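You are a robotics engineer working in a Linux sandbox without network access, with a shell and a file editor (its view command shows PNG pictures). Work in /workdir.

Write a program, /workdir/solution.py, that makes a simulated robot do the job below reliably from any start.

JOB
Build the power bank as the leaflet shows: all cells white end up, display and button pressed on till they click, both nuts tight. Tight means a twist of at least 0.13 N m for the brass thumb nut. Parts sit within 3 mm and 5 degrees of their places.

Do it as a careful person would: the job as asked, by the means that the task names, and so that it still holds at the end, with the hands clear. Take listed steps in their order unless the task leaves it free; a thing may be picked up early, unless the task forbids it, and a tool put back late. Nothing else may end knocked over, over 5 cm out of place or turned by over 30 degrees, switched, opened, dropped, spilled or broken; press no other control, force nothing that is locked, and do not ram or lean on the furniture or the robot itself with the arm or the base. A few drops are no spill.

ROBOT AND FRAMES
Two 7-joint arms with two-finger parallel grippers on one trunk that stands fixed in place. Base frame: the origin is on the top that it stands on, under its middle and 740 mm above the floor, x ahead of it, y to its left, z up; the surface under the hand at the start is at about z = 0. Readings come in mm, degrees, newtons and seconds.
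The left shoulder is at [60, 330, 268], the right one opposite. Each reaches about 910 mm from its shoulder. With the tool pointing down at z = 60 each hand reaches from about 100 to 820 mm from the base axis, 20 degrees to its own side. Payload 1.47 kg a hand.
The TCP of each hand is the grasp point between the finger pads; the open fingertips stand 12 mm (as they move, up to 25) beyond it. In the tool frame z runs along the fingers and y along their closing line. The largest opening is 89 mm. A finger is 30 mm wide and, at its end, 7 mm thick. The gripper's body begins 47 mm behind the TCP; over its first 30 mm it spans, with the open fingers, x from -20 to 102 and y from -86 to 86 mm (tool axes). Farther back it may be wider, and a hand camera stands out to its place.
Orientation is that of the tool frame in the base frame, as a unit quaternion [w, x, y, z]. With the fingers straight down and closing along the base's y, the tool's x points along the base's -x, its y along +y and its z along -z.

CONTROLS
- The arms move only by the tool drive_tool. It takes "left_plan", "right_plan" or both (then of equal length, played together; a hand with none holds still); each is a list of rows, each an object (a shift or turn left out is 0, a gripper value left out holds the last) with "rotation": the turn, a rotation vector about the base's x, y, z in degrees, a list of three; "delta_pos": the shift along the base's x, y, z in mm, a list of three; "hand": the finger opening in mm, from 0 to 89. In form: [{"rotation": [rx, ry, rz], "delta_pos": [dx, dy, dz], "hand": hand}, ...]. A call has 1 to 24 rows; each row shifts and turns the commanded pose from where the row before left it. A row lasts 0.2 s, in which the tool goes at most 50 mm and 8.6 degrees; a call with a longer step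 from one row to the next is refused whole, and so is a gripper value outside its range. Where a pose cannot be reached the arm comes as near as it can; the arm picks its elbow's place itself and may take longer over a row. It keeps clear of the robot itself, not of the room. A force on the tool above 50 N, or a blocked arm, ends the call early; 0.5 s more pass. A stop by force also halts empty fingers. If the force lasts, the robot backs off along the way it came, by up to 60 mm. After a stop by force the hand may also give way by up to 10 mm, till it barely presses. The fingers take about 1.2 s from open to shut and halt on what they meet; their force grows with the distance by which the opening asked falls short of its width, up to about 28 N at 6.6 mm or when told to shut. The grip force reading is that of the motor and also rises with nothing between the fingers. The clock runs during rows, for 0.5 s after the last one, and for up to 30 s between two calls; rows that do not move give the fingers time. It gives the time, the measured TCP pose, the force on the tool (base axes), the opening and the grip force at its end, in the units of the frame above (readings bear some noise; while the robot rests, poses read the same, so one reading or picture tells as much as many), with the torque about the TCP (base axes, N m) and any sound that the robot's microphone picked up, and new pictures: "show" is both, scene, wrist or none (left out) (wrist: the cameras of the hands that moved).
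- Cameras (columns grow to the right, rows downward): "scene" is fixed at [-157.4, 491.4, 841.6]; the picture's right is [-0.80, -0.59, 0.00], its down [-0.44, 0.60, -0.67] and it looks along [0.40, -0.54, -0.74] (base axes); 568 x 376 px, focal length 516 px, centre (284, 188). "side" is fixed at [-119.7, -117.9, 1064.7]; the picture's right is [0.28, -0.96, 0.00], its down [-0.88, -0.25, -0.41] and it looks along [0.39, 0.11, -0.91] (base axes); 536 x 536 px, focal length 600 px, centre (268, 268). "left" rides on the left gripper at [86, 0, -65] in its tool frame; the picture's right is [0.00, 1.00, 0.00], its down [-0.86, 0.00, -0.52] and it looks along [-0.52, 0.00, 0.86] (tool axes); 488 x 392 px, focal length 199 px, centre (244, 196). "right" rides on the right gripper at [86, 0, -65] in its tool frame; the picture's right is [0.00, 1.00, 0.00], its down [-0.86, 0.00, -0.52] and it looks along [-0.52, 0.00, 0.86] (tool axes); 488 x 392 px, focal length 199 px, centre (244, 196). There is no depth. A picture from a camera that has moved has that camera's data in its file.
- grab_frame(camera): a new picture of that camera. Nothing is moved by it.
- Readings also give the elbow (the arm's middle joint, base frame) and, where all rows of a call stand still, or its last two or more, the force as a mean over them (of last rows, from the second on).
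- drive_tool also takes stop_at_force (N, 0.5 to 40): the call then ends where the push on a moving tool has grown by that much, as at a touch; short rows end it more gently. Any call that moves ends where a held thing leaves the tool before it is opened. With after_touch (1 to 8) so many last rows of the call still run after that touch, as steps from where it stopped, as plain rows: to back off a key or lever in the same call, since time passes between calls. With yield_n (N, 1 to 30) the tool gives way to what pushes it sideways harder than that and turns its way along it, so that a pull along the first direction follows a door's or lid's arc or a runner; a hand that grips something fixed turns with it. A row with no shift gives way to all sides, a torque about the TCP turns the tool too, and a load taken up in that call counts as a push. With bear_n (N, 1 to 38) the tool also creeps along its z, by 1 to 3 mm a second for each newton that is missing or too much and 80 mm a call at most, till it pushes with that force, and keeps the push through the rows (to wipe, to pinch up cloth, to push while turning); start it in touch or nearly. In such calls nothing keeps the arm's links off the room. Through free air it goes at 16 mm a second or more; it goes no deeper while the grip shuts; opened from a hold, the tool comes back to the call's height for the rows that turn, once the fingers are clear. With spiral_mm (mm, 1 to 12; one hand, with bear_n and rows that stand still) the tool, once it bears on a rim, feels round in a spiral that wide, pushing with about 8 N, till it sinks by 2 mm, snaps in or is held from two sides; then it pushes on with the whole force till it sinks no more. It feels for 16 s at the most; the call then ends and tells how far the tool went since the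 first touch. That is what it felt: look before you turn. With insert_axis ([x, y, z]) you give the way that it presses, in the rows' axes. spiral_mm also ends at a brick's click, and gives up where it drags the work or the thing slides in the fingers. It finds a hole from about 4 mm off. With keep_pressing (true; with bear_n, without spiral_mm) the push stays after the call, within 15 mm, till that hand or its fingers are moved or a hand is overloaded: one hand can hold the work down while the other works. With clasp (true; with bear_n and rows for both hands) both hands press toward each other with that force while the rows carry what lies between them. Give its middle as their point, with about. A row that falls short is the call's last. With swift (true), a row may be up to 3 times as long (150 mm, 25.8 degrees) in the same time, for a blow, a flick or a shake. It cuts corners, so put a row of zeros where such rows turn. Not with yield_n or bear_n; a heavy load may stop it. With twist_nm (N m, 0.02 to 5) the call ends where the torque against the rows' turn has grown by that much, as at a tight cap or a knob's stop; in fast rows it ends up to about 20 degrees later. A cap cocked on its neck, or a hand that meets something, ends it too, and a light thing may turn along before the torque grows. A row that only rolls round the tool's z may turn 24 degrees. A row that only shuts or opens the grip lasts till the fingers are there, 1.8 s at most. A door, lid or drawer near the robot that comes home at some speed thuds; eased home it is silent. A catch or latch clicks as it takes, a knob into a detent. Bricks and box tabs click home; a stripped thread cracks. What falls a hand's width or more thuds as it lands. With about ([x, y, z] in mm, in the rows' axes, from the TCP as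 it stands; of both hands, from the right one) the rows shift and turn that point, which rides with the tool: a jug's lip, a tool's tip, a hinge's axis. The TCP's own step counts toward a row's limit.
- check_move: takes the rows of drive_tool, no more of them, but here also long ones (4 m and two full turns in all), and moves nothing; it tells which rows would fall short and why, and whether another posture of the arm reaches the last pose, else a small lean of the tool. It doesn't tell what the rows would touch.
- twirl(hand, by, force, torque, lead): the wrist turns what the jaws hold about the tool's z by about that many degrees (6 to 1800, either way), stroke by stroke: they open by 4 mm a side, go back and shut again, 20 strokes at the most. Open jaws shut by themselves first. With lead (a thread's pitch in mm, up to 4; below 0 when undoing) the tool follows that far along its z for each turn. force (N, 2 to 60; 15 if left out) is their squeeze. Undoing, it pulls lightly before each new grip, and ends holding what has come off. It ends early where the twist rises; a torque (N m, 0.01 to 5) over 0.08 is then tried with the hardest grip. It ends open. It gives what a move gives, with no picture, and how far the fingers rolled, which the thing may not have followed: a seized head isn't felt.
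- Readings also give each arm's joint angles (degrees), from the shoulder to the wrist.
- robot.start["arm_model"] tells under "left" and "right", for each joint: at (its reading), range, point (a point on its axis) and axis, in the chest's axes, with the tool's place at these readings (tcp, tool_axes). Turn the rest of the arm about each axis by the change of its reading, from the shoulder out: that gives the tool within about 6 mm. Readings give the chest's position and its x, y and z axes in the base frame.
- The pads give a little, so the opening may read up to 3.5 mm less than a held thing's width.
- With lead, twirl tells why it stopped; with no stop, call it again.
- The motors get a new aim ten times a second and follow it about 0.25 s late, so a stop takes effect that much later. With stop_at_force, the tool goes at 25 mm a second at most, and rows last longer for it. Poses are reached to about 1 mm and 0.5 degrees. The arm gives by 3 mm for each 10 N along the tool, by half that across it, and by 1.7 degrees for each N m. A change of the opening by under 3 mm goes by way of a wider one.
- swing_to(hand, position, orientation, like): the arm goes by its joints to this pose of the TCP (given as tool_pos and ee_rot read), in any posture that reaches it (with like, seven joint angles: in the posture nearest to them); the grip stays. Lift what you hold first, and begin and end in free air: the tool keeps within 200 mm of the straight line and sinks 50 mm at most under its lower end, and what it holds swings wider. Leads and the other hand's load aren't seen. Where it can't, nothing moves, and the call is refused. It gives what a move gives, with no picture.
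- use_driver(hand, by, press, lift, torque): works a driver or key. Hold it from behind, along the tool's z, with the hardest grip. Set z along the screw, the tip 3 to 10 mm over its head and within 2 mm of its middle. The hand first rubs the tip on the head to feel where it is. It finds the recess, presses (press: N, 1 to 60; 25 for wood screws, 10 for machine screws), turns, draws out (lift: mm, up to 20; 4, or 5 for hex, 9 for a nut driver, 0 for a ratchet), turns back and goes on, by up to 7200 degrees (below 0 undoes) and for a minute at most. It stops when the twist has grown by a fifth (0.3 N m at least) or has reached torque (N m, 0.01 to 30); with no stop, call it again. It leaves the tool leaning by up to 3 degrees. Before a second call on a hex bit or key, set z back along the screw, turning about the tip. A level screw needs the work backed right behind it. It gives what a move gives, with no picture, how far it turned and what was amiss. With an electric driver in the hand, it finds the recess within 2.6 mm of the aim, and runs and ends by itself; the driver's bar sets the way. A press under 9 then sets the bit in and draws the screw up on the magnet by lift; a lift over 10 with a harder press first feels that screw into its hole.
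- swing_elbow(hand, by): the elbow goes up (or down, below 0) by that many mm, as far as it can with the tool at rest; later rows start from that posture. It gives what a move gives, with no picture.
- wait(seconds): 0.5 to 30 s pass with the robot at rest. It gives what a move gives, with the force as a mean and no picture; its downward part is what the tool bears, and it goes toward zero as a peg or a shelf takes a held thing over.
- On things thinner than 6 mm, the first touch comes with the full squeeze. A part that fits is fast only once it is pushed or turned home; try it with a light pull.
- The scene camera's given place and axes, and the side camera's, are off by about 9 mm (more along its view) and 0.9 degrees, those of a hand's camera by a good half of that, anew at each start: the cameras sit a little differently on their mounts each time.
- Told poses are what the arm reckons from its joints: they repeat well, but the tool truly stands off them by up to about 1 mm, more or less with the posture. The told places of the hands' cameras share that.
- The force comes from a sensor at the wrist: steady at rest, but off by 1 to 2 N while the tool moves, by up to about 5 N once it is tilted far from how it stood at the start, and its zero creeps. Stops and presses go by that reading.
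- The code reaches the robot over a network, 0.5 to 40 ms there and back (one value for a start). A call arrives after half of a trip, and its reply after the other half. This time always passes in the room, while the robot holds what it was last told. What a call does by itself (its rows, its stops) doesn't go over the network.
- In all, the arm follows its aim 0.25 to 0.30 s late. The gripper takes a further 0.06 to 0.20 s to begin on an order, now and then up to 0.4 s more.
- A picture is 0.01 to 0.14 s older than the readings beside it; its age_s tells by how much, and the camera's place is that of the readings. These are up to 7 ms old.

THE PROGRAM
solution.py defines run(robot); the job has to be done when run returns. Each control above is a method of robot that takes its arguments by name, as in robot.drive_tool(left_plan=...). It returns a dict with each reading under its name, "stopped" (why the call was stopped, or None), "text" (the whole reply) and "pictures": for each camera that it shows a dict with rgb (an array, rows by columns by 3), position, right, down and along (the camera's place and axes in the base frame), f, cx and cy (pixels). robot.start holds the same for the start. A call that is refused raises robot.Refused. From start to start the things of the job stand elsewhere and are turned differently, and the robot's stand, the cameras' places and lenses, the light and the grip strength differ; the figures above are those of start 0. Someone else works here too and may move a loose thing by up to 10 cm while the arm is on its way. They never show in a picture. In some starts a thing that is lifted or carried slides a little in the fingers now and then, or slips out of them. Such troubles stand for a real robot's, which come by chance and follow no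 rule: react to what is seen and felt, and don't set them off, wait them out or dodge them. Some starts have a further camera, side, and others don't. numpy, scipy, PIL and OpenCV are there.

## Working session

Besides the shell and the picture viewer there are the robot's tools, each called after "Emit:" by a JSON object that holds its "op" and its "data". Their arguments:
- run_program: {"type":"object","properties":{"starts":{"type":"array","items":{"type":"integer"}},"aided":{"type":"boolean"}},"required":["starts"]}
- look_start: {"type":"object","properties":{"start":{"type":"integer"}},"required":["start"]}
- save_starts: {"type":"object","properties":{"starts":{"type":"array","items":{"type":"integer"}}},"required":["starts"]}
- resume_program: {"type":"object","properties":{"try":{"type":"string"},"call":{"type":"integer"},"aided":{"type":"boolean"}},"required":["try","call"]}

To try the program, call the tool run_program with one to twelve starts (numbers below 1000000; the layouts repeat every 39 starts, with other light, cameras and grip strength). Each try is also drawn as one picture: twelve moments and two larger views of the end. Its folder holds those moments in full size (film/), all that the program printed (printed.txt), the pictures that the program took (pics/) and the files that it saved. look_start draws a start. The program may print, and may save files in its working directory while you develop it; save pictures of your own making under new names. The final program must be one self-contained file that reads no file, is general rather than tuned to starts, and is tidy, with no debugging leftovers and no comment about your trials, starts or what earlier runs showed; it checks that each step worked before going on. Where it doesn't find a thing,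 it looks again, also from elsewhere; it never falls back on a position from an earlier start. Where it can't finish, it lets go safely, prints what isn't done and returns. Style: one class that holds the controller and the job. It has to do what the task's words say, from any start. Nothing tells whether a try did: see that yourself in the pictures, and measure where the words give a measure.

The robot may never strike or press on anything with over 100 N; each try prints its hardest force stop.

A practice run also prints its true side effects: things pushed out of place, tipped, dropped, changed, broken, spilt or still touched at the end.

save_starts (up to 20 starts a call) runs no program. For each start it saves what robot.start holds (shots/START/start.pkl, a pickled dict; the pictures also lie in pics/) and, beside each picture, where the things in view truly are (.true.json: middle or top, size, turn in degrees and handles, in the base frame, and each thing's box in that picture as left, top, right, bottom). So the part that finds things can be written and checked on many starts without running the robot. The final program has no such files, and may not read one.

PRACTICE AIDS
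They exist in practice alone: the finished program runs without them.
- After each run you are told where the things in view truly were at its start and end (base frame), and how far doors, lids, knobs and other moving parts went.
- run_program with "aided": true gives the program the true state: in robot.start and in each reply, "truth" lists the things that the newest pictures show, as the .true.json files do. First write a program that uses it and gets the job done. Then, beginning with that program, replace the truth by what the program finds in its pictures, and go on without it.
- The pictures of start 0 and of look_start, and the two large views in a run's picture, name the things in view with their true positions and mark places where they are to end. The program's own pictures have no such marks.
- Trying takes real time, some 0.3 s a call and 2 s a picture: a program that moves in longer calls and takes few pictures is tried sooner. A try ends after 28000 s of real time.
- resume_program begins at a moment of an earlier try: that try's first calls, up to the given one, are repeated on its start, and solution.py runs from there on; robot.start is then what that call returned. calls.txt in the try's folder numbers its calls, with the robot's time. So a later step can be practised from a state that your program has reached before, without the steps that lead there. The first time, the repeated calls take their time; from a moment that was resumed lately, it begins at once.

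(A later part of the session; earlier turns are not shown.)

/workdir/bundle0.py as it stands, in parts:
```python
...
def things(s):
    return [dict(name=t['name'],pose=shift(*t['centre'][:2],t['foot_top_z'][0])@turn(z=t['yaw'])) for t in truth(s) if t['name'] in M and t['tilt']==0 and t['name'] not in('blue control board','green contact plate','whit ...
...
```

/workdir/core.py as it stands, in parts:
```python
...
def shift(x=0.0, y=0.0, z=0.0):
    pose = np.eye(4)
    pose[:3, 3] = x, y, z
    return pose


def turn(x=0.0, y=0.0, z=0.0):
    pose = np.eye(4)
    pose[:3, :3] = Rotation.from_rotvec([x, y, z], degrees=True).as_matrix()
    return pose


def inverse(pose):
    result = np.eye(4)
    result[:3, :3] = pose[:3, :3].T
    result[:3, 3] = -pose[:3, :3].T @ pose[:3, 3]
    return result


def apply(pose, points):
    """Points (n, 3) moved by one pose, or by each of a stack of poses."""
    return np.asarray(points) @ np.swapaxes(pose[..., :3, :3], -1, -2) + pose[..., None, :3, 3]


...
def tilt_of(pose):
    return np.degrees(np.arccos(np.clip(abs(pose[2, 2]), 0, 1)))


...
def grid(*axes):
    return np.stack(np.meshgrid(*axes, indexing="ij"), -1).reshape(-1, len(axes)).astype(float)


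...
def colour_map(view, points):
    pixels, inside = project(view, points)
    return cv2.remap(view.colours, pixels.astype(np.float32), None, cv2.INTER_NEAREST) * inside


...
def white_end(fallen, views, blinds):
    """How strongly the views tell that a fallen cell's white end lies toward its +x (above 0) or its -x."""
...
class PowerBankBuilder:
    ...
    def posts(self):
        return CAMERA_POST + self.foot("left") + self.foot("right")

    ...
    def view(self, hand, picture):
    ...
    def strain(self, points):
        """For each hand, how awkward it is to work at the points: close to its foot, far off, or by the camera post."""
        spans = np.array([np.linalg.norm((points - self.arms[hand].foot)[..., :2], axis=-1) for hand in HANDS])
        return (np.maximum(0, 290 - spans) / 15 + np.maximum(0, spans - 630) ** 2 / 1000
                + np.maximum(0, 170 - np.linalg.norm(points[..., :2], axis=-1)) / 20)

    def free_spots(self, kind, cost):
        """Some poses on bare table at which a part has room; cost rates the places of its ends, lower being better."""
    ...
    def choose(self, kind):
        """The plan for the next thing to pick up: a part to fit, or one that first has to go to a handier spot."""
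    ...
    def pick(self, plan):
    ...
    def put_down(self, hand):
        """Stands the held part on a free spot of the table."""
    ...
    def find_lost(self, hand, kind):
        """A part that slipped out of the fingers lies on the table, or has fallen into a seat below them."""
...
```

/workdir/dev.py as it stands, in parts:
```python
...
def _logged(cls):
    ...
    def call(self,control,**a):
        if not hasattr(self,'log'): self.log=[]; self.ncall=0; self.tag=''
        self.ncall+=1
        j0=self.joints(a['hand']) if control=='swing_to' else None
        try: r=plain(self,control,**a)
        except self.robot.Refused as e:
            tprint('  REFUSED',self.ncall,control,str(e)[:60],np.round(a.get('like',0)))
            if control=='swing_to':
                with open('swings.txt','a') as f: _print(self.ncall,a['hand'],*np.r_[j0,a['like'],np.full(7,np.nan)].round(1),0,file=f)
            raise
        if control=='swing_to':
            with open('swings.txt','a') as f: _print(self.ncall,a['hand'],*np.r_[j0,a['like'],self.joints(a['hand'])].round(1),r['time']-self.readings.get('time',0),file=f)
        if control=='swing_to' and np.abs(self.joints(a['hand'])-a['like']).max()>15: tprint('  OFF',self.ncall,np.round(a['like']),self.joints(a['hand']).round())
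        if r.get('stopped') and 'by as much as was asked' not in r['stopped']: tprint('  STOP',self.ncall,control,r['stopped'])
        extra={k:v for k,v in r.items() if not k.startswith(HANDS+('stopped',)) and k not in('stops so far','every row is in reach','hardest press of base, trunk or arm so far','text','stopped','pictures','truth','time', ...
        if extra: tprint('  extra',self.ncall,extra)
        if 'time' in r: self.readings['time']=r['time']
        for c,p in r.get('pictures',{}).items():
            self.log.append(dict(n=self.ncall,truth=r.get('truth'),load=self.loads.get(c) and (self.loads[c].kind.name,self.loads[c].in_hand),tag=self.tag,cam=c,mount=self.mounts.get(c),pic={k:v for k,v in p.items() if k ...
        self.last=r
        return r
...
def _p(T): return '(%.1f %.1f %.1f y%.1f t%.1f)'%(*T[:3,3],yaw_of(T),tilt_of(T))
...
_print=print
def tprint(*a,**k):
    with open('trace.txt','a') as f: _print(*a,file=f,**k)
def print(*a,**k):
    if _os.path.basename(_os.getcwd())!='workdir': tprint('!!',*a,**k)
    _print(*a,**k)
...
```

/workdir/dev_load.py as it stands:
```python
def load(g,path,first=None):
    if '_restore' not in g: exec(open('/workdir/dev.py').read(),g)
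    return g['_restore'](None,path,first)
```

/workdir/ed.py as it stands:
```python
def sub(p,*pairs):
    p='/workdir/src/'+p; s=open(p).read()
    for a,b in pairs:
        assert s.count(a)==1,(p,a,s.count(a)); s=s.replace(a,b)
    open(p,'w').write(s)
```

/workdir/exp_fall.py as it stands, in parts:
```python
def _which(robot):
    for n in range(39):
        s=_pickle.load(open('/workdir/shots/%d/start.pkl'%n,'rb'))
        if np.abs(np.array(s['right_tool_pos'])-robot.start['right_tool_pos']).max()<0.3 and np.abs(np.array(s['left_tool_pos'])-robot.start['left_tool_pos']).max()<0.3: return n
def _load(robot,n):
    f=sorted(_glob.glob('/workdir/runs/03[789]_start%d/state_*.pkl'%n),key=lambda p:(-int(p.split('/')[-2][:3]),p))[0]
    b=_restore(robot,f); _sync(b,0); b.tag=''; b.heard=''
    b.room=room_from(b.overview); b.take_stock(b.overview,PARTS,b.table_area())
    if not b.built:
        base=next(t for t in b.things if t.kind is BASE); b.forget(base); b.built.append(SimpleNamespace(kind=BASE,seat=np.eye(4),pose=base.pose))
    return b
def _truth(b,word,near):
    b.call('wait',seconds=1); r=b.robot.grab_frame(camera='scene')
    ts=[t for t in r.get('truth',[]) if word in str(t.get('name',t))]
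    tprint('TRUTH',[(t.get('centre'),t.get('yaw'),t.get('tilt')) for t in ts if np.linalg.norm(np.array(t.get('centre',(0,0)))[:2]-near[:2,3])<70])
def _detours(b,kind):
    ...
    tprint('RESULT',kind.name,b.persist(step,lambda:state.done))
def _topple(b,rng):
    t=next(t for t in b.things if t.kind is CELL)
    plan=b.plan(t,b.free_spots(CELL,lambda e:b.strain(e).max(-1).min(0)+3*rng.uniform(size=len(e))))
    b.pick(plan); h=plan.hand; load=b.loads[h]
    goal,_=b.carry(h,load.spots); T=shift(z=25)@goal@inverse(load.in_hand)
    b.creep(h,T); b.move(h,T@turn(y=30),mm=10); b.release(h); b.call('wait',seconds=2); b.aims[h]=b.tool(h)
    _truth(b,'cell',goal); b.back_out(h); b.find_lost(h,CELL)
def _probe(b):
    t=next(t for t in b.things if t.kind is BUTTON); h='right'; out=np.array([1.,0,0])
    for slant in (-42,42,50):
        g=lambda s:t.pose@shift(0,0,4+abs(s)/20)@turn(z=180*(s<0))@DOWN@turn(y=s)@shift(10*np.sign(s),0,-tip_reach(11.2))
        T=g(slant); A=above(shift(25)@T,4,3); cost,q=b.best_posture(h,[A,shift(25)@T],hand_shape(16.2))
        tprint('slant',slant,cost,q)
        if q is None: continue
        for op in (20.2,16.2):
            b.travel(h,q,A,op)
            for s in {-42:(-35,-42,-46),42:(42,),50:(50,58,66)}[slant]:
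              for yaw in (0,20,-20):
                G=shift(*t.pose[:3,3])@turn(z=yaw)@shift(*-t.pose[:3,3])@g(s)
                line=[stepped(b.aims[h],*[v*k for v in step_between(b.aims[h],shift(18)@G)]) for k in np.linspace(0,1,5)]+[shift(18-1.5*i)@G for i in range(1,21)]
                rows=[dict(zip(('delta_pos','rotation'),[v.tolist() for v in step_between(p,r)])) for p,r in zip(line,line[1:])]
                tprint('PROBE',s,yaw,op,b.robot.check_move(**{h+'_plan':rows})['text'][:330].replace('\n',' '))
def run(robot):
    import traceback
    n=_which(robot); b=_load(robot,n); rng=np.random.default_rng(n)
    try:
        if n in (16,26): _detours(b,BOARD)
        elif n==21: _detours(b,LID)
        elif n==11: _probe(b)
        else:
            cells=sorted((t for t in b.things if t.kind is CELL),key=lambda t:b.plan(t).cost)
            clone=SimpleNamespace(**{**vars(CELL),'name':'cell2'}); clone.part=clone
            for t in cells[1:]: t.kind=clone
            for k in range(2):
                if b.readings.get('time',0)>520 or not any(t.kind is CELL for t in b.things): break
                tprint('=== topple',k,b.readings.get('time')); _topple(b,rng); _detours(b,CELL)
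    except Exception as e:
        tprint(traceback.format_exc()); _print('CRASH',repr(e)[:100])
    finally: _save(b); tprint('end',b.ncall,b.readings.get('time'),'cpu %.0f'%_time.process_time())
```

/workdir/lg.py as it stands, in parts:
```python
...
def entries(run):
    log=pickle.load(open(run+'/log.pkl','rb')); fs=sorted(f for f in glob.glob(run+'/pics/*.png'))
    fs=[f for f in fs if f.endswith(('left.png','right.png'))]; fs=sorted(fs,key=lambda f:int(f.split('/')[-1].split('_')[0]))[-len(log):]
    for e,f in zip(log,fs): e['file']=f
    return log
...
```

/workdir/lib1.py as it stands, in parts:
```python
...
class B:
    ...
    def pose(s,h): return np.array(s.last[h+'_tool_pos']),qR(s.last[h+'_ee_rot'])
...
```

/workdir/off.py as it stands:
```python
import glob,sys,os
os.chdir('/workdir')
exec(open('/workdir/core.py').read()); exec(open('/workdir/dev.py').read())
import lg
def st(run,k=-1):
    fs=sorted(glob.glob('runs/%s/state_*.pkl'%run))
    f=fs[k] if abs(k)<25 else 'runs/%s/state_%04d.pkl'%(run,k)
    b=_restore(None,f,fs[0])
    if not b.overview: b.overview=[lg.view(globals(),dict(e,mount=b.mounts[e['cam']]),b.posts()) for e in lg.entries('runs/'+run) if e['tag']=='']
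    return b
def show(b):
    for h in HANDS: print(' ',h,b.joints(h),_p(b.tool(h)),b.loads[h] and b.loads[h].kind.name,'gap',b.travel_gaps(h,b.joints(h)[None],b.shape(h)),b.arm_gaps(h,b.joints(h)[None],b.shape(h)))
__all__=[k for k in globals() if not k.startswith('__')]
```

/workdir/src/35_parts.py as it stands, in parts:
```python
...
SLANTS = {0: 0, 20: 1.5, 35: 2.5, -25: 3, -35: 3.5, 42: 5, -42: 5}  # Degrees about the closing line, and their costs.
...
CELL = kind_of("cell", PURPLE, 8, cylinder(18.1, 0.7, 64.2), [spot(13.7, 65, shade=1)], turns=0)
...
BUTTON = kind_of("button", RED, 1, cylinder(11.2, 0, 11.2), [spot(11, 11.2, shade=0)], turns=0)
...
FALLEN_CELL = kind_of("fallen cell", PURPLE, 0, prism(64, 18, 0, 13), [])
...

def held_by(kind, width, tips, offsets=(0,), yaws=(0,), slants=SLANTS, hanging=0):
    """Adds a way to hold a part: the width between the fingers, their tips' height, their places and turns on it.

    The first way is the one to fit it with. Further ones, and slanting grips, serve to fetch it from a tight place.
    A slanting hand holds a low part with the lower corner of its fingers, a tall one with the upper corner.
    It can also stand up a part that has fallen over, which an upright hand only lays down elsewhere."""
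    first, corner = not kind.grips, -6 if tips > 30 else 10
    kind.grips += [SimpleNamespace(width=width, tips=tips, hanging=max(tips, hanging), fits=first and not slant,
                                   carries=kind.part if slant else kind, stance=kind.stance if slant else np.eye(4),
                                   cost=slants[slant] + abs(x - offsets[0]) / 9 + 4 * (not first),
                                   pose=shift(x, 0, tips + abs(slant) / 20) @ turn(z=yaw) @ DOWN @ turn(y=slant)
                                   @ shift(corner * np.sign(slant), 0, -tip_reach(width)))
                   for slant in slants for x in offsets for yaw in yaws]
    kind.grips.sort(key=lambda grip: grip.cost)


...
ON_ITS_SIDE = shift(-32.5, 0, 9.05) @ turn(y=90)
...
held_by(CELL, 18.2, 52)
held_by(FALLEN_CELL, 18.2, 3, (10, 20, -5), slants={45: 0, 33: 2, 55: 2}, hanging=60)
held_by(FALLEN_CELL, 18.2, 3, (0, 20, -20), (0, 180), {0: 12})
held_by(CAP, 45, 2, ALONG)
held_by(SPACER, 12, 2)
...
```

```bash
cd /workdir && export OMP_NUM_THREADS=1 && python3 - <<'E'
from ed import sub
sub('35_parts.py',
('''slants=SLANTS, hanging=0):''','''slants=SLANTS, extra=4, stands_up=False):'''),
('''    The first way is the one to fit it with. Further ones, and slanting grips, serve to fetch it from a tight place.
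    A slanting hand holds a low part with the lower corner of its fingers, a tall one with the upper corner.
    It can also stand up a part that has fallen over, which an upright hand only lays down elsewhere."""''',
'''    The first way is the one to fit it with. Further ones, at an extra cost, and slanting grips serve to fetch it from
    a tight place. A slanting hand holds a low part with the lower corner of its fingers, a tall one with the upper
    corner. With stands_up, the hand turns over on its way and so sets a fallen part on its feet."""
    carries, stance = (kind.part, kind.stance) if stands_up else (kind, np.eye(4))'''),
('''hanging=max(tips, hanging), fits=first and not slant,
                                   carries=kind.part if slant else kind, stance=kind.stance if slant else np.eye(4),
''','''fits=first and not slant, carries=carries, stance=stance,
                                   hanging=carries.height if stands_up else tips,
'''),
('+ 4 * (not first)','+ extra * (not first)'),
('''slants={45: 0, 33: 2, 55: 2}, hanging=60)
held_by(FALLEN_CELL, 18.2, 3, (0, 20, -20), (0, 180), {0: 12})
''','''slants={45: 0, 33: 2, 55: 2}, stands_up=True)
held_by(FALLEN_CELL, 18.2, 3, (0, 22, -22), (0, 180), extra=12)
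'''))
s=open('exp_fall.py').read()
a=s.index('def _topple'); e=s.index('def _probe')
s=s[:a]+'''def _topple(b,rng):
    t=next(t for t in b.things if t.kind is CELL); g0=FALLEN_CELL.grips[0]
    grip=SimpleNamespace(**{**vars(g0),'pose':inverse(ON_ITS_SIDE)@g0.pose,'carries':FALLEN_CELL,'stance':inverse(ON_ITS_SIDE),'tips':36})
    keep=CELL.grips; CELL.grips=[grip]; b.standing_up_cost=lambda pose:rng.uniform(0,8)
    try:
        plan=b.plan(t,b.free_spots(FALLEN_CELL,lambda e:b.strain(e).max(-1).min(0)/3+3*rng.uniform(size=len(e))))
        tprint('  lay',plan.cost,plan.hand,_p(plan.goal)); b.pick(plan); b.put_down(plan.hand)
    finally: CELL.grips=keep; del b.standing_up_cost
    t=b.things.pop(); _truth(b,'cell',t.pose); b.find_lost(plan.hand,CELL)
'''+s[e:]
s=s.replace("elif n==11: _probe(b)","elif n==11: _detours(b,BUTTON)").replace("rng=np.random.default_rng(n)","rng=np.random.default_rng(n+100)").replace(">520",">300")
open('exp_fall.py','w').write(s)
s=open('dev.py').read()
s=s.replace("        if r.get('stopped') and","        if control=='check_move' and 'fall short' in r['text']: tprint('  CHECK',self.ncall,r['text'][:330].replace('\\n',' '))\n        if r.get('stopped') and")
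open('dev.py','w').write(s)
E
./build.sh exp_fall.py; cat > t_fall.py <<'E'
from off import *
from off import _print,_p
import off,pickle,time
exec(open('exp_fall.py').read(),vars(off))
n=23
s=pickle.load(open('shots/%d/start.pkl'%n,'rb')); r=SimpleNamespace(start=s)
b=off._load(r,n)
cells=[t for t in b.things if t.kind is CELL]
clone=SimpleNamespace(**{**vars(CELL),'name':'cell2'}); clone.part=clone
for t in cells[1:]: t.kind=clone
cells[0].kind=FALLEN_CELL; cells[0].pose=shift(144,-271)@turn(z=160)
for k in range(5):
    t0=time.time(); p=b.choose(CELL); _print(p.cost,time.time()-t0)
    _print(p.thing.kind.name,p.hand,tilt_of(p.grip.pose),p.grip.pose[:3,3],p.posture.round(),p.spots and _p(p.goal))
    if p.spots: p.thing.kind,p.thing.pose=p.grip.carries,p.goal
    else: break
b.pick=lambda p:_print('pick',p.cost,p.hand,_p(p.goal))
try: off._topple(b,np.random.default_rng(1))
except Exception as e: _print(repr(e))
E
python3 t_fall.py
```

```text
2049 solution.py
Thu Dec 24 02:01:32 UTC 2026
42.76400662668405 20.37567973136902
fallen cell left 20.00000000000001 [-21.22  -0.    31.1 ] [  66.   53.   10.   51.    8.   89. -128.] (490.0 20.0 0.0 y105.0 t0.0)
4.439702228534061 10.699061870574951
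fallen cell left 45.00000000000001 [20.75  0.   30.14] [ 48. -30. -48. 150.  33.  41. -96.] (490.0 -120.0 0.0 y-45.0 t0.0)
1.4102245780881555 1.6031813621520996
cell right 0.0 [ 0.   0.  77.2] [  26.    3.   -0.  118.    0.   59. -109.] None
pick 9.746472406501116 right (320.0 -470.0 0.0 y60.0 t0.0)
AttributeError("'NoneType' object has no attribute 'spots'")
```

Emit:
{"op": "run_program", "data": {"starts": [11,22,23,28,31,37], "aided": true}}

```text
start 11: the program ran to its end; ended at 330 s after 62 calls; force stops 0; side effects: none; picture: runs/043_start11/film.png
truly, at the start (base frame, mm): power bank base middle [181.0, 13.0, 54.0], turned -171.0 degrees; green contact plate middle [197.0, -111.0, 3.0], turned -85.0 degrees; black cell holder middle [419.0, -252.0, 12.0], turned -166.0 degrees; purple cell middle [305.0, 217.0, 33.0], turned -90.0 degrees; purple cell middle [305.0, 167.0, 33.0], turned -43.0 degrees; purple cell middle [337.0, 110.0, 33.0], turned 13.0 degrees; purple cell middle [313.0, -170.0, 33.0], turned 113.0 degrees; purple cell middle [292.0, 255.0, 33.0], turned 84.0 degrees; purple cell middle [255.0, 167.0, 33.0], turned 145.0 degrees; purple cell middle [255.0, 117.0, 33.0], turned -168.0 degrees; purple cell middle [280.0, -11.0, 33.0], turned 96.0 degrees; orange cell cap middle [584.0, -335.0, 7.0], turned -37.0 degrees; white spacer middle [253.0, -70.0, 5.0], turned -12.0 degrees; white spacer middle [270.0, -137.0, 5.0], turned -68.0 degrees; blue control board middle [388.0, 130.0, 15.0], turned -92.0 degrees; silver case middle [368.0, -11.0, 40.0], turned -55.0 degrees
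truly, at the end (base frame, mm): power bank base middle [181.0, 13.0, 54.0], turned -171.0 degrees; green contact plate middle [197.0, -111.0, 3.0], turned -85.0 degrees; black cell holder middle [419.0, -252.0, 12.0], turned -166.0 degrees; purple cell middle [305.0, 217.0, 33.0], turned -90.0 degrees; purple cell middle [305.0, 167.0, 33.0], turned -43.0 degrees; purple cell middle [337.0, 110.0, 33.0], turned 13.0 degrees; purple cell middle [313.0, -170.0, 33.0], turned 113.0 degrees; purple cell middle [292.0, 255.0, 33.0], turned 84.0 degrees; purple cell middle [255.0, 167.0, 33.0], turned 145.0 degrees; purple cell middle [255.0, 117.0, 33.0], turned -168.0 degrees; purple cell middle [280.0, -11.0, 33.0], turned 96.0 degrees; orange cell cap middle [584.0, -335.0, 7.0], turned -37.0 degrees; white spacer middle [253.0, -70.0, 5.0], turned -12.0 degrees; white spacer middle [270.0, -137.0, 5.0], turned -68.0 degrees; blue control board middle [388.0, 130.0, 15.0], turned -92.0 degrees; silver case middle [368.0, -11.0, 40.0], turned -55.0 degrees
Trouble: the arm cannot get down to the button that way.
Trouble: the arm cannot get down to the button that way.
Trouble: the arm cannot get down to the button that way.
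Trouble: the arm cannot get down to the button that way.
Trouble: the arm cannot get down to the button that way.
Trouble: the arm cannot get down to the button that way.
Trouble: the arm cannot get down to the button that way.
Trouble: the arm cannot get down to the button that way.
Trouble: the arm cannot get down to the button that way.
Trouble: the arm cannot get down to the button that way.

start 22: the program ran to its end; ended at 363 s after 160 calls; force stops 0; side effects: none; picture: runs/043_start22/film.png
truly, at the start (base frame, mm): power bank base middle [300.0, -46.0, 54.0], turned -109.0 degrees; green contact plate middle [164.0, -138.0, 3.0], turned -97.0 degrees; black cell holder middle [356.0, -180.0, 12.0], turned -4.0 degrees; purple cell middle [305.0, 217.0, 33.0], turned -90.0 degrees; purple cell middle [305.0, 167.0, 33.0], turned -43.0 degrees; purple cell middle [305.0, 117.0, 33.0], turned 4.0 degrees; purple cell middle [408.0, -84.0, 33.0], turned -143.0 degrees; purple cell middle [196.0, 176.0, 33.0], turned -110.0 degrees; purple cell middle [255.0, 167.0, 33.0], turned 145.0 degrees; purple cell middle [255.0, 117.0, 33.0], turned -168.0 degrees; purple cell middle [120.0, -51.0, 33.0], turned -22.0 degrees; orange cell cap middle [464.0, -275.0, 7.0], turned -86.0 degrees; white spacer middle [210.0, -296.0, 5.0], turned 68.0 degrees; white spacer middle [439.0, -171.0, 5.0], turned 147.0 degrees; blue control board middle [376.0, 194.0, 13.0], turned -81.0 degrees; silver case middle [445.0, 1.0, 40.0], turned -10.0 degrees
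truly, at the end (base frame, mm): power bank base middle [300.0, -46.0, 54.0], turned -109.0 degrees; green contact plate middle [164.0, -138.0, 3.0], turned -97.0 degrees; black cell holder middle [356.0, -180.0, 12.0], turned -4.0 degrees; purple cell middle [305.0, 217.0, 33.0], turned -90.0 degrees; purple cell middle [305.0, 167.0, 33.0], turned -43.0 degrees; purple cell middle [305.0, 117.0, 33.0], turned 4.0 degrees; purple cell middle [181.0, 41.0, 33.0], turned -156.0 degrees; purple cell middle [196.0, 176.0, 33.0], turned -110.0 degrees; purple cell middle [255.0, 167.0, 33.0], turned 145.0 degrees; purple cell middle [255.0, 117.0, 33.0], turned -168.0 degrees; purple cell middle [120.0, -51.0, 33.0], turned -22.0 degrees; orange cell cap middle [464.0, -275.0, 7.0], turned -86.0 degrees; white spacer middle [210.0, -296.0, 5.0], turned 68.0 degrees; white spacer middle [439.0, -171.0, 5.0], turned 147.0 degrees; blue control board middle [376.0, 194.0, 13.0], turned -81.0 degrees; silver case middle [445.0, 1.0, 40.0], turned -10.0 degrees

start 23: the program ran to its end; ended at 242 s after 104 calls; force stops 0; side effects: none; picture: runs/043_start23/film.png
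truly, at the start (base frame, mm): power bank base middle [333.0, -63.0, 54.0], turned -102.0 degrees; green contact plate middle [361.0, -231.0, 3.0], turned -83.0 degrees; black cell holder middle [435.0, -80.0, 12.0], turned 53.0 degrees; purple cell middle [305.0, 217.0, 33.0], turned -90.0 degrees; purple cell middle [305.0, 167.0, 33.0], turned -43.0 degrees; purple cell middle [305.0, 117.0, 33.0], turned 4.0 degrees; purple cell middle [352.0, 61.0, 33.0], turned -24.0 degrees; purple cell middle [151.0, 195.0, 33.0], turned 97.0 degrees; purple cell middle [255.0, 167.0, 33.0], turned 145.0 degrees; purple cell middle [255.0, 117.0, 33.0], turned -168.0 degrees; purple cell middle [255.0, 67.0, 33.0], turned -121.0 degrees; orange cell cap middle [573.0, -377.0, 7.0], turned -111.0 degrees; white spacer middle [497.0, -360.0, 5.0], turned -113.0 degrees; white spacer middle [443.0, -165.0, 5.0], turned -103.0 degrees; blue control board middle [360.0, 163.0, 12.0], turned -97.0 degrees; silver case middle [215.0, -82.0, 40.0], turned 37.0 degrees
truly, at the end (base frame, mm): power bank base middle [333.0, -63.0, 54.0], turned -102.0 degrees; green contact plate middle [361.0, -231.0, 3.0], turned -83.0 degrees; black cell holder middle [435.0, -80.0, 12.0], turned 53.0 degrees; purple cell middle [305.0, 217.0, 33.0], turned -90.0 degrees; purple cell middle [305.0, 167.0, 33.0], turned -43.0 degrees; purple cell middle [305.0, 117.0, 33.0], turned 4.0 degrees; purple cell middle [453.0, 22.0, 33.0], turned 71.0 degrees; purple cell middle [151.0, 195.0, 33.0], turned 97.0 degrees; purple cell middle [255.0, 167.0, 33.0], turned 145.0 degrees; purple cell middle [255.0, 117.0, 33.0], turned -168.0 degrees; purple cell middle [255.0, 67.0, 33.0], turned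 -121.0 degrees; orange cell cap middle [573.0, -377.0, 7.0], turned -111.0 degrees; white spacer middle [497.0, -360.0, 5.0], turned -113.0 degrees; white spacer middle [443.0, -165.0, 5.0], turned -103.0 degrees; blue control board middle [360.0, 163.0, 12.0], turned -97.0 degrees; silver case middle [215.0, -82.0, 40.0], turned 37.0 degrees
CRASH RuntimeError('stopped in row 10 (right hand): the held thing left the tool; the commanded pose is no

start 28: the program ran to its end; ended at 529 s after 235 calls; force stops 0; side effects: none; picture: runs/043_start28/film.png
truly, at the start (base frame, mm): power bank base middle [353.0, -5.0, 54.0], turned 158.0 degrees; green contact plate middle [165.0, -148.0, 7.0], turned -62.0 degrees; black cell holder middle [301.0, -318.0, 12.0], turned 91.0 degrees; purple cell middle [255.0, 267.0, 33.0], turned -90.0 degrees; purple cell middle [255.0, 217.0, 33.0], turned -43.0 degrees; purple cell middle [255.0, 167.0, 33.0], turned 4.0 degrees; purple cell middle [456.0, 12.0, 33.0], turned -4.0 degrees; purple cell middle [137.0, 211.0, 33.0], turned -152.0 degrees; purple cell middle [205.0, 217.0, 33.0], turned 145.0 degrees; purple cell middle [205.0, 167.0, 33.0], turned -168.0 degrees; purple cell middle [205.0, 117.0, 33.0], turned -121.0 degrees; orange cell cap middle [317.0, -152.0, 7.0], turned -101.0 degrees; white spacer middle [274.0, 64.0, 5.0], turned 158.0 degrees; white spacer middle [417.0, -172.0, 5.0], turned -12.0 degrees; blue control board middle [328.0, 276.0, 11.0], turned 75.0 degrees; silver case middle [142.0, 27.0, 40.0], turned -161.0 degrees
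truly, at the end (base frame, mm): power bank base middle [353.0, -5.0, 54.0], turned 158.0 degrees; green contact plate middle [165.0, -148.0, 7.0], turned -62.0 degrees; black cell holder middle [301.0, -318.0, 12.0], turned 91.0 degrees; purple cell middle [255.0, 267.0, 33.0], turned -90.0 degrees; purple cell middle [255.0, 217.0, 33.0], turned -43.0 degrees; purple cell middle [255.0, 167.0, 33.0], turned 4.0 degrees; purple cell middle [419.0, 99.0, 33.0], turned -169.0 degrees; purple cell middle [137.0, 211.0, 33.0], turned -152.0 degrees; purple cell middle [205.0, 217.0, 33.0], turned 145.0 degrees; purple cell middle [205.0, 167.0, 33.0], turned -168.0 degrees; purple cell middle [205.0, 117.0, 33.0], turned -121.0 degrees; orange cell cap middle [317.0, -152.0, 7.0], turned -101.0 degrees; white spacer middle [274.0, 64.0, 5.0], turned 158.0 degrees; white spacer middle [417.0, -172.0, 5.0], turned -12.0 degrees; blue control board middle [328.0, 276.0, 11.0], turned 75.0 degrees; silver case middle [142.0, 27.0, 40.0], turned -161.0 degrees

start 31: the program ran to its end; ended at 519 s after 237 calls; force stops 0; side effects: pb cell0 is still touched; pb cell3 is still touched; picture: runs/043_start31/film.png
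truly, at the start (base frame, mm): power bank base middle [378.0, -299.0, 54.0], turned -28.0 degrees; green contact plate middle [271.0, -353.0, 8.0], turned -84.0 degrees; black cell holder middle [331.0, -539.0, 12.0], turned -81.0 degrees; purple cell middle [324.0, 56.0, 33.0], turned -111.0 degrees; purple cell middle [305.0, -33.0, 33.0], turned -43.0 degrees; purple cell middle [305.0, -82.0, 33.0], turned 4.0 degrees; purple cell middle [305.0, -133.0, 33.0], turned 51.0 degrees; purple cell middle [154.0, 38.0, 33.0], turned -98.0 degrees; purple cell middle [255.0, -33.0, 33.0], turned 145.0 degrees; purple cell middle [255.0, -82.0, 33.0], turned -168.0 degrees; purple cell middle [255.0, -133.0, 33.0], turned -121.0 degrees; orange cell cap middle [150.0, -443.0, 7.0], turned 32.0 degrees; white spacer middle [238.0, -210.0, 5.0], turned -16.0 degrees; white spacer middle [170.0, -298.0, 5.0], turned 83.0 degrees; blue control board middle [371.0, -121.0, 12.0], turned 97.0 degrees; silver case middle [488.0, -344.0, 40.0], turned -96.0 degrees
truly, at the end (base frame, mm): power bank base middle [378.0, -299.0, 54.0], turned -28.0 degrees; green contact plate middle [271.0, -353.0, 8.0], turned -84.0 degrees; black cell holder middle [331.0, -539.0, 12.0], turned -81.0 degrees; purple cell middle [324.0, 56.0, 33.0], turned -109.0 degrees; purple cell middle [305.0, -33.0, 33.0], turned -43.0 degrees; purple cell middle [305.0, -82.0, 33.0], turned 4.0 degrees; purple cell middle [249.0, 90.0, 48.0], turned 62.0 degrees; purple cell middle [154.0, 38.0, 33.0], turned -98.0 degrees; purple cell middle [255.0, -33.0, 33.0], turned 145.0 degrees; purple cell middle [255.0, -82.0, 33.0], turned -168.0 degrees; purple cell middle [255.0, -133.0, 33.0],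 turned -121.0 degrees; orange cell cap middle [150.0, -443.0, 7.0], turned 32.0 degrees; white spacer middle [238.0, -210.0, 5.0], turned -16.0 degrees; white spacer middle [170.0, -298.0, 5.0], turned 83.0 degrees; blue control board middle [371.0, -121.0, 12.0], turned 97.0 degrees; silver case middle [488.0, -344.0, 40.0], turned -96.0 degrees
Trouble: the hand met something on its way.
Trouble: the hand met something on its way.
Trouble: the hand met something on its way.
Trouble: the hand met something on its way.
Trouble: the hand met something on its way.
Trouble: the hand met something on its way.
Trouble: the hand met something on its way.
Trouble: the hand met something on its way.
Trouble: the hand met something on its way.
Trouble: the hand met something on its way.

start 37: the program ran to its end; ended at 371 s after 166 calls; force stops 0; side effects: none; picture: runs/043_start37/film.png
truly, at the start (base frame, mm): power bank base middle [234.0, -237.0, 54.0], turned -112.0 degrees; green contact plate middle [318.0, -457.0, 3.0], turned -110.0 degrees; black cell holder middle [339.0, -309.0, 12.0], turned -93.0 degrees; purple cell middle [305.0, 18.0, 33.0], turned -90.0 degrees; purple cell middle [305.0, -33.0, 33.0], turned -43.0 degrees; purple cell middle [305.0, -82.0, 33.0], turned 4.0 degrees; purple cell middle [408.0, -242.0, 33.0], turned 59.0 degrees; purple cell middle [132.0, 121.0, 33.0], turned 160.0 degrees; purple cell middle [255.0, -33.0, 33.0], turned 145.0 degrees; purple cell middle [255.0, -82.0, 33.0], turned -168.0 degrees; purple cell middle [255.0, -133.0, 33.0], turned -121.0 degrees; orange cell cap middle [577.0, -552.0, 7.0], turned 63.0 degrees; white spacer middle [164.0, -552.0, 5.0], turned 174.0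 degrees; white spacer middle [396.0, -381.0, 5.0], turned -156.0 degrees; blue control board middle [387.0, -112.0, 13.0], turned 129.0 degrees; silver case middle [487.0, -198.0, 40.0], turned 88.0 degrees
truly, at the end (base frame, mm): power bank base middle [234.0, -237.0, 54.0], turned -112.0 degrees; green contact plate middle [318.0, -457.0, 3.0], turned -110.0 degrees; black cell holder middle [339.0, -309.0, 12.0], turned -93.0 degrees; purple cell middle [305.0, 18.0, 33.0], turned -90.0 degrees; purple cell middle [305.0, -33.0, 33.0], turned -43.0 degrees; purple cell middle [305.0, -82.0, 33.0], turned 4.0 degrees; purple cell middle [408.0, -242.0, 33.0], turned 59.0 degrees; purple cell middle [132.0, 121.0, 33.0], turned 160.0 degrees; purple cell middle [255.0, -33.0, 33.0], turned 145.0 degrees; purple cell middle [255.0, -82.0, 33.0], turned -168.0 degrees; purple cell middle [180.0, 51.0, 33.0], turned -87.0 degrees; orange cell cap middle [577.0, -552.0, 7.0], turned 63.0 degrees; white spacer middle [164.0, -552.0, 5.0], turned 174.0 degrees; white spacer middle [396.0, -381.0, 5.0], turned -156.0 degrees; blue control board middle [387.0, -112.0, 13.0], turned 129.0 degrees; silver case middle [487.0, -198.0, 40.0], turned 88.0 degrees
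```

```bash
cd /workdir; cut -c1-400 runs/043_start11/trace.txt | head -14; for n in 22 23 28 31 37; do echo "#### $n"; cut -c1-150 runs/043_start$n/trace.txt | grep -v "refit cell.*t0.0) .* 0\.[4-9]" | head -36; done
```

```text
  plan button (146.6 -331.1 0.0 y0.6 t0.0) right 25.3 42 11.2 (480.0 -130.0 0.0 y-90.0 t0.0) 51.4
  refit button (148.0 -330.3 -0.0 y0.6 t0.0) [1.39 0.78 -0.06|0.00 0.00 -0.00] 0.71/29
  CHECK 8 right hand would fall short: row 6 (row 6: the arm would meet the robot's body; short by 23.0 mm and 0.0 degrees; no clear posture reaches the last pose from here)
!! Trouble: the arm cannot get down to the button that way.
  plan button (148.0 -330.3 -0.0 y0.6 t0.0) right 29.8 35 11.2 (480.0 -130.0 0.0 y-90.0 t0.0) 43.3
  refit button (147.1 -329.6 -0.0 y0.6 t0.0) [-0.89 0.67 0.03|0.00 0.00 0.00] 0.72/30
  CHECK 14 right hand would fall short: row 5, 6 (row 5: the arm would meet the robot's body; short by 6.0 mm and 0.0 degrees; no clear posture reaches the last pose from here)
!! Trouble: the arm cannot get down to the button that way.
  plan button (147.1 -329.6 -0.0 y0.6 t0.0) right 39.2 42 11.2 (480.0 -130.0 0.0 y-90.0 t0.0) 78.4
  refit button (148.1 -329.7 -0.1 y0.6 t0.0) [1.01 -0.12 -0.04|0.00 0.00 0.00] 0.68/29
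  CHECK 20 right hand would fall short: row 6 (row 6: the arm would meet the robot's body; short by 23.0 mm and 0.0 degrees; no clear posture reaches the last pose from here)
!! Trouble: the arm cannot get down to the button that way.
  plan button (148.1 -329.7 -0.1 y0.6 t0.0) right 45.6 35 11.2 (480.0 -130.0 0.0 y-90.0 t0.0) 104.9
  refit button (147.3 -329.9 -0.0 y0.6 t0.0) [-0.83 -0.20 0.02|0.00 0.00 0.00] 0.74/30
#### 22
=== topple 0 59.5
  lay 8.672566992079464 right (200.0 -10.0 0.0 y135.0 t0.0)
  grip -0.83 18.0 [0.  0.  0.3]
  load [-0.42 0.30 0.09|-0.08 0.02 -0.28] now [6.87 0.29 -35.69|0.02 -44.89 -0.31] 0.13/64
TRUTH [([350.0, -470.0, 9.0], 135.0, 90)]
  search cell [ 204. -542.  524. -296.]
  found fallen cell (349.1 -470.0 0.0 y45.4 t0.0) 0.74 0.98
  white end 0.0 5
  plan fallen cell (349.1 -470.0 0.0 y45.4 t0.0) right 9.7 45 18.2 (180.0 40.0 0.0 y120.0 t0.0) 113.4
  grip -1.14 18.0 [ 0.4 -0.1  0.3]
  load [-0.10 0.16 -0.30|-0.00 0.01 0.00] now [-21.91 0.16 -49.98|0.00 44.91 0.01] 0.55/45
TRUTH [([180.0, 41.0, 33.0], -161.0, 0)]
  plan cell (180.0 40.3 -0.4 y120.0 t0.0) right 1.6 0 18.2 None 197.5
RESULT cell True
=== topple 1 197.5
  lay 6.798260429826666 right (390.0 -360.0 0.0 y105.0 t0.0)
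  grip -0.46 18.4 [ 0.2 -0.4  0.4]
  load [0.28 -0.03 -0.02|0.01 0.02 -0.03] now [8.27 0.03 -36.82|0.07 -44.83 0.09] 0.05/67
TRUTH [([392.0, -359.0, 9.0], -164.0, 90)]
  search cell [ 224.4 -500.1  544.4 -180.1]
  found fallen cell (391.5 -359.6 0.0 y105.5 t0.0) 0.78 0.96
  white end 0.0 8
  plan fallen cell (391.5 -359.6 0.0 y105.5 t0.0) right 5.6 45 18.2 (180.0 40.0 0.0 y150.0 t0.0) 283.3
  grip -0.74 18.0 [ 0.2 -0.1  0.4]
  load [0.23 -0.40 -0.22|-0.05 0.06 -0.00] now [-22.24 -0.28 -51.28|0.21 45.23 0.02] 0.56/49
TRUTH [([181.0, 41.0, 33.0], -156.0, 0)]
  plan cell (180.0 40.6 -0.3 y150.0 t0.0) right 1.3 0 18.2 None 363.5
RESULT cell True
end 156 363.5 cpu 129
#### 23
=== topple 0 55.0
  lay 9.335122815984416 right (430.0 -390.0 0.0 y105.0 t0.0)
  grip -0.91 18.4 [-0.2  0.5  0.4]
  load [0.72 0.31 -0.06|-0.08 0.07 -0.32] now [7.10 0.33 -34.59|0.07 -44.72 -0.29] 0.12/55
TRUTH [([431.0, -389.0, 9.0], 16.0, 90)]
  search cell [ 264.4 -530.4  584.4 -210.4]
  found fallen cell (430.6 -389.7 0.0 y105.9 t0.0) 0.78 0.95
  white end 0.0 8
  plan fallen cell (430.6 -389.7 0.0 y105.9 t0.0) right 8.3 45 18.2 (180.0 40.0 0.0 y-165.0 t0.0) 131.5
  grip -0.74 18.0 [0.1 0.1 0.6]
  load [0.22 -0.30 -0.18|0.22 0.02 -0.00] now [-21.78 -0.25 -51.00|0.23 45.03 -0.18] 0.71/50
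TRUTH [([450.0, 30.0, 33.0], 71.0, 0)]
  plan cell (450.3 29.8 -0.2 y105.0 t0.0) right 1.6 0 18.2 None 214.3
RESULT cell True
=== topple 1 214.3
  lay 8.202487164879633 right (360.0 -420.0 0.0 y30.0 t0.0)
  grip 0.51 18.0 [-0.1  0.3  0.1]
  STOP 102 drive_tool stopped in row 10 (right hand): the held thing left the tool; the commanded pose is now the measured one
Traceback (most recent call last):
  File "solution.py", line 2046, in run
    tprint('=== topple',k,b.readings.get('time')); _topple(b,rng); _detours(b,CELL)
                                                   ~~~~~~~^^^^^^^
  File "solution.py", line 2015, in _topple
    tprint('  lay',plan.cost,plan.hand,_p(plan.goal)); b.pick(plan); b.put_down(plan.hand)
                                                       ~~~~~~^^^^^^
  File "solution.py", line 1584, in pick
    raise RuntimeError(stopped)
RuntimeError: stopped in row 10 (right hand): the held thing left the tool; the commanded pose is now the measured one

end 102 241.7 cpu 103
#### 28
=== topple 0 62.3
  lay 11.649227708062478 right (400.0 100.0 0.0 y-165.0 t0.0)
  grip -0.72 18.1 [0.2 0.2 0. ]
  load [0.31 -0.69 -0.12|0.18 0.05 0.03] now [6.58 -0.64 -34.42|0.22 -45.02 0.18] 0.33/55
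TRUTH [([400.0, 100.0, 9.0], -76.0, 90)]
  search cell [221.2 -65.1 541.2 254.9]
  found fallen cell (400.5 101.0 0.0 y14.5 t0.0) 0.80 0.97
  white end 0.0 8
  plan fallen cell (400.5 101.0 0.0 y14.5 t0.0) left 23.8 0 18.2 (230.0 -60.0 0.0 y-30.0 t0.0) 120.8
  grip 0.0 18.1 [-0.2  0.7  0.8]
  OFF 78 [  67.   -3.   -0.  133.    0.   50. -144.] [  51.   -3.   16.  133.    1.   50. -144.]
  load [-0.30 0.22 -0.04|-0.06 -0.20 -0.00] now [-0.43 0.22 -28.24|0.06 -0.21 0.13] 0.14/61
TRUTH [([230.0, -59.0, 9.0], -120.0, 90)]
  plan fallen cell (229.9 -59.2 0.0 y-30.0 t0.0) right 5.3 45 18.2 (420.0 100.0 0.0 y-45.0 t0.0) 203.5
  grip -0.74 18.1 [-0.2  0.2  0. ]
  load [0.21 -0.17 -0.55|-0.05 0.03 -0.00] now [-23.26 -0.22 -52.17|-0.24 45.15 -0.08] 0.75/47
TRUTH [([419.0, 99.0, 33.0], -106.0, 180)]
  plan cell (420.0 99.4 0.2 y-45.0 t0.0) right 1.1 0 18.2 None 285.4
RESULT cell True
=== topple 1 285.4
  lay 12.557701197351744 left (480.0 -390.0 0.0 y165.0 t0.0)
  OFF 124 [  95.   -2.   42.   40.  -20.   25. -105.] [ 122.   -2.   17.   40.  -24.   26. -103.]
  grip -0.38 18.1 [-0.1  2.7 -1. ]
  load [0.39 -0.33 0.01|0.09 0.09 0.27] now [5.81 -0.40 -34.01|0.18 -44.98 0.19] 0.20/60
TRUTH [([480.0, -390.0, 9.0], 74.0, 90)]
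  search cell [ 300.4 -492.   620.4 -225.3]
  found fallen cell (480.1 -389.8 0.0 y164.5 t0.0) 0.70 0.95
  white end 0.0 5
  plan fallen cell (480.1 -389.8 0.0 y164.5 t0.0) right 31.7 0 18.2 (360.0 100.0 0.0 y180.0 t0.0) 393.9
  grip -0.3 18.1 [-0.5 -0.2 -0.5]
  load [0.04 0.10 0.11|-0.04 0.11 -0.30] now [0.15 0.10 -27.89|-0.00 -0.12 -0.57] 0.25/70
TRUTH [([229.0, -60.0, 9.0], -120.0, 90)]
  plan fallen cell (229.9 -59.9 0.0 y-29.5 t0.0) right 4.4 45 18.2 (420.0 100.0 0.0 y-45.0 t0.0) 469.6
  grip -1.54 18.1 [-0.9  0.   0.4]
  load [0.43 -0.17 -0.64|-0.01 0.20 -0.00] now [-24.97 -0.17 -53.53|-0.02 45.08 0.01] 0.72/48
TRUTH [([419.0, 99.0, 33.0], -169.0, 180)]
#### 31
=== topple 0 74.8
  lay 8.850054281411081 right (180.0 200.0 0.0 y-135.0 t0.0)
  OFF 1 [  54.    1.   -6.   40.    5.   76. -127.] [  33.    2.   16.   40.    3.   76. -126.]
  grip -0.02 17.8 [-0.3  0.  -0.2]
  load [3.73 0.15 11.39|-0.07 1.26 -0.15] now [1.41 0.09 -25.01|0.13 -43.77 -0.22] 0.25/38
  SLID 0.08 0.25 [3.73 0.15 11.39|-0.07 1.26 -0.15]
TRUTH [([236.0, -633.0, 9.0], -61.0, 90)]
  search cell [  93.6 -744.   413.6 -463.2]
  found fallen cell (236.7 -633.1 0.0 y29.2 t0.0) 0.67 0.98
  white end 0.0 8
  plan fallen cell (236.7 -633.1 0.0 y29.2 t0.0) right 8.9 45 18.2 (460.0 30.0 0.0 y120.0 t0.0) 113.6
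  grip -0.54 17.8 [-0.3 -0.4  0.3]
  load [0.05 0.12 -0.39|0.10 -0.01 0.00] now [-24.14 0.24 -53.12|0.19 45.11 -0.25] 0.58/45
TRUTH [([460.0, 29.0, 33.0], 19.0, 0)]
  plan cell (459.2 30.5 0.1 y120.0 t0.0) right 1.5 0 18.2 None 198.3
RESULT cell True
=== topple 1 198.3
  lay 6.162176430632374 right (430.0 -640.0 0.0 y30.0 t0.0)
  grip 0.02 17.8 [-1.1 -0.8  2.6]
  load [0.22 0.04 -0.01|-0.01 0.03 0.04] now [7.82 -0.07 -37.04|-0.29 -44.76 -0.20] 0.08/59
TRUTH [([429.0, -640.0, 9.0], -61.0, 90)]
  search cell [ 288.1 -744.   608.1 -470. ]
  found fallen cell (430.1 -640.2 0.0 y29.1 t0.0) 0.66 0.98
  white end 0.0 7
  plan fallen cell (430.1 -640.2 0.0 y29.1 t0.0) right 13.9 33 18.2 (250.0 90.0 0.0 y165.0 t0.0) 279.6
  grip 0.17 17.8 [-0.6  0.   0.1]
  load [-0.34 -0.19 0.14|0.01 -0.26 -0.00] now [-27.57 -0.16 -44.53|0.13 56.59 0.04] 0.79/45
!! Trouble: the hand met something on its way.
  load [0.04 0.01 0.06|0.01 0.02 -0.00] now [-27.50 -0.15 -44.53|0.14 56.61 0.04] 0.80/44
!! Trouble: the hand met something on its way.
  load [-0.04 0.03 -0.00|0.01 0.00 -0.00] now [-27.52 -0.12 -44.50|0.15 56.61 0.03] 0.79/45
!! Trouble: the hand met something on its way.
  CHECK 175 right hand would fall short: row 6 (row 6: the arm is stretched; short by 6.0 mm and 0.0 degrees; no clear posture reaches the last pose f
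  load [0.01 0.02 0.03|0.02 0.03 -0.00] now [-27.49 -0.10 -44.49|0.17 56.65 0.02] 0.78/44
!! Trouble: the hand met something on its way.
  REFUSED 186 swing_to it found no way there; nothing moved [ 36.  22.   6. 102.  43.  94.  45.]
#### 37
=== topple 0 61.4
  lay 6.227551802702638 right (450.0 -540.0 0.0 y105.0 t0.0)
  grip -0.52 17.9 [-0.7  0.3  1.8]
  load [0.30 -0.06 -0.01|0.01 0.04 -0.06] now [8.45 0.03 -36.80|0.10 -44.74 0.11] 0.06/61
TRUTH [([460.0, -649.0, 9.0], -104.0, 90)]
  search cell [ 280.1 -744.   600.1 -484.6]
  found fallen cell (459.9 -648.8 0.0 y166.5 t0.0) 0.74 0.95
  white end 0.0 7
  plan fallen cell (459.9 -648.8 0.0 y166.5 t0.0) right 8.0 45 18.2 (170.0 -30.0 0.0 y-135.0 t0.0) 114.5
  grip -0.44 18.5 [ 0.1 -0.5 -0.8]
  load [-0.29 0.36 -0.20|-0.11 -0.15 0.00] now [-23.50 0.34 -52.11|-0.12 44.99 0.09] 0.70/52
TRUTH [([171.0, -30.0, 33.0], -37.0, 0)]
  plan cell (171.2 -30.6 -0.2 y-120.0 t0.0) left 2.7 0 18.2 None 195.4
RESULT cell True
=== topple 1 195.4
  lay 6.250792650235129 right (420.0 -580.0 0.0 y105.0 t0.0)
  grip 0.26 17.9 [-3.  -1.5  0.7]
  load [0.68 0.02 -0.04|-0.01 0.09 -0.03] now [8.27 0.14 -36.64|0.00 -45.01 0.18] 0.02/63
TRUTH [([419.0, -580.0, 9.0], -165.0, 90)]
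  search cell [ 254.7 -719.8  574.7 -399.8]
  found fallen cell (419.0 -580.3 0.0 y104.9 t0.0) 0.73 0.97
  white end 0.07 8
  plan fallen cell (419.0 -580.3 0.0 y104.9 t0.0) right 5.9 45 18.2 (180.0 50.0 0.0 y-165.0 t0.0) 294.6
  grip -1.24 17.9 [-2.7 -2.   0.1]
  load [0.23 0.05 -0.51|-0.01 0.07 0.00] now [-22.86 -0.04 -51.50|-0.07 44.99 0.20] 0.58/45
TRUTH [([180.0, 51.0, 33.0], -87.0, 0)]
  plan cell (180.2 50.3 -0.2 y-165.0 t0.0) left 2.9 0 18.2 None 371.0
RESULT cell True
end 162 371.0 cpu 178
```

```bash
cd /workdir && export OMP_NUM_THREADS=1 && cat > we.py <<'E'
from off import *
from off import _print,_p
import off,pickle
exec(open('exp_fall.py').read(),vars(off))
n=28
s=pickle.load(open('shots/%d/start.pkl'%n,'rb')); b=off._load(SimpleNamespace(start=s),n)
es=lg.entries('runs/043_start28'); vs=[lg.view(globals(),e,b.posts()) for e in es[4:12]]
f=SimpleNamespace(kind=FALLEN_CELL,pose=shift(400.5,101)@turn(z=14.5))
for end in (1,-1):
    face = apply(f.pose, grid([end * CELL.height / 2], (-3, 0, 3), (7, 10, 13)))
    for v in vs:
        ray = v.pose[:3, 3] - face[4]; _print(end,v.pose[:3,3].round(),round(end * ray @ f.pose[:3, 0] / np.linalg.norm(ray),2),colour_map(v, face[None]))
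_print(white_end(f,vs,[]))
n=31
s=pickle.load(open('shots/%d/start.pkl'%n,'rb')); b=off._load(SimpleNamespace(start=s),n)
es=lg.entries('runs/043_start31')
E
python3 we.py; sed -n '/topple 1/,$p' runs/043_start31/trace.txt | tail -5 | cut -c1-200; python3 - <<'E'
import json,glob,numpy as np
for n in range(39):
    T={}
    for f in glob.glob('/workdir/shots/%d/**/*.true.json'%n,recursive=True):
        for t in json.load(open(f))['things']: T[(t['name'],tuple(t['centre']))]=t
    o=[(t['name'][-8:],t['centre'][:2],round(d)) for t in T.values() for s in(-330,330) for d in [np.hypot(t['centre'][0]-60,t['centre'][1]-s)] if d<128]
    if o: print(n,o)
E
```

```text
1 [299.  74. 289.] -0.44 [[4 4 4 4 4 4 4 4 4]]
1 [434.  44. 289.] -0.05 [[4 4 4 4 4 4 4 4 4]]
1 [261. 125. 289.] -0.49 [[4 4 4 4 4 4 4 4 4]]
1 [412. 157. 289.] -0.03 [[4 4 4 4 4 4 4 1 1]]
1 [307. 118. 288.] -0.39 [[4 4 4 4 4 4 4 4 4]]
1 [291. 200. 289.] -0.35 [[4 4 4 4 4 4 4 4 4]]
1 [295. 123. 289.] -0.41 [[4 4 4 4 4 4 4 4 4]]
1 [373. 116. 289.] -0.19 [[4 4 4 4 4 4 4 4 4]]
-1 [299.  74. 289.] 0.25 [[1 1 4 3 3 1 3 1 1]]
-1 [434.  44. 289.] -0.17 [[4 4 4 4 4 4 4 4 4]]
-1 [261. 125. 289.] 0.32 [[3 1 4 3 3 1 3 4 4]]
-1 [412. 157. 289.] -0.2 [[4 4 4 4 4 4 4 4 4]]
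-1 [307. 118. 288.] 0.19 [[ 1  1  4 11 11  4  1  4  1]]
-1 [291. 200. 289.] 0.16 [[1 3 4 1 1 1 3 4 4]]
-1 [295. 123. 289.] 0.22 [[ 3 11 11  1  1  1  1  1  4]]
-1 [373. 116. 289.] -0.03 [[4 4 4 4 4 4 4 4 4]]
0.0
!! Trouble: the hand met something on its way.
  load [0.01 0.00 0.01|0.01 -0.03 0.00] now [-27.47 -0.06 -44.44|0.19 56.56 0.01] 0.84/44
!! Trouble: the hand met something on its way.
RESULT cell False
end 234 518.8 cpu 144
4 [('ple cell', [181.0, 350.0], 123)]
9 [('ple cell', [126.0, 261.0], 95)]
18 [('ple cell', [139.0, -252.0], 111), ('ple cell', [145.0, -400.0], 110)]
19 [('ank base', [173.0, -352.0], 115)]
20 [('ple cell', [182.0, 324.0], 122), ('e spacer', [108.0, -246.0], 97)]
21 [('ple cell', [92.0, -451.0], 125)]
27 [('e spacer', [167.0, -390.0], 123)]
30 [('ple cell', [151.0, 270.0], 109)]
31 [('e spacer', [170.0, -298.0], 115)]
33 [('ple cell', [177.0, 284.0], 126)]
35 [('e spacer', [40.0, -244.0], 88)]
36 [('e spacer', [150.0, -311.0], 92)]
```

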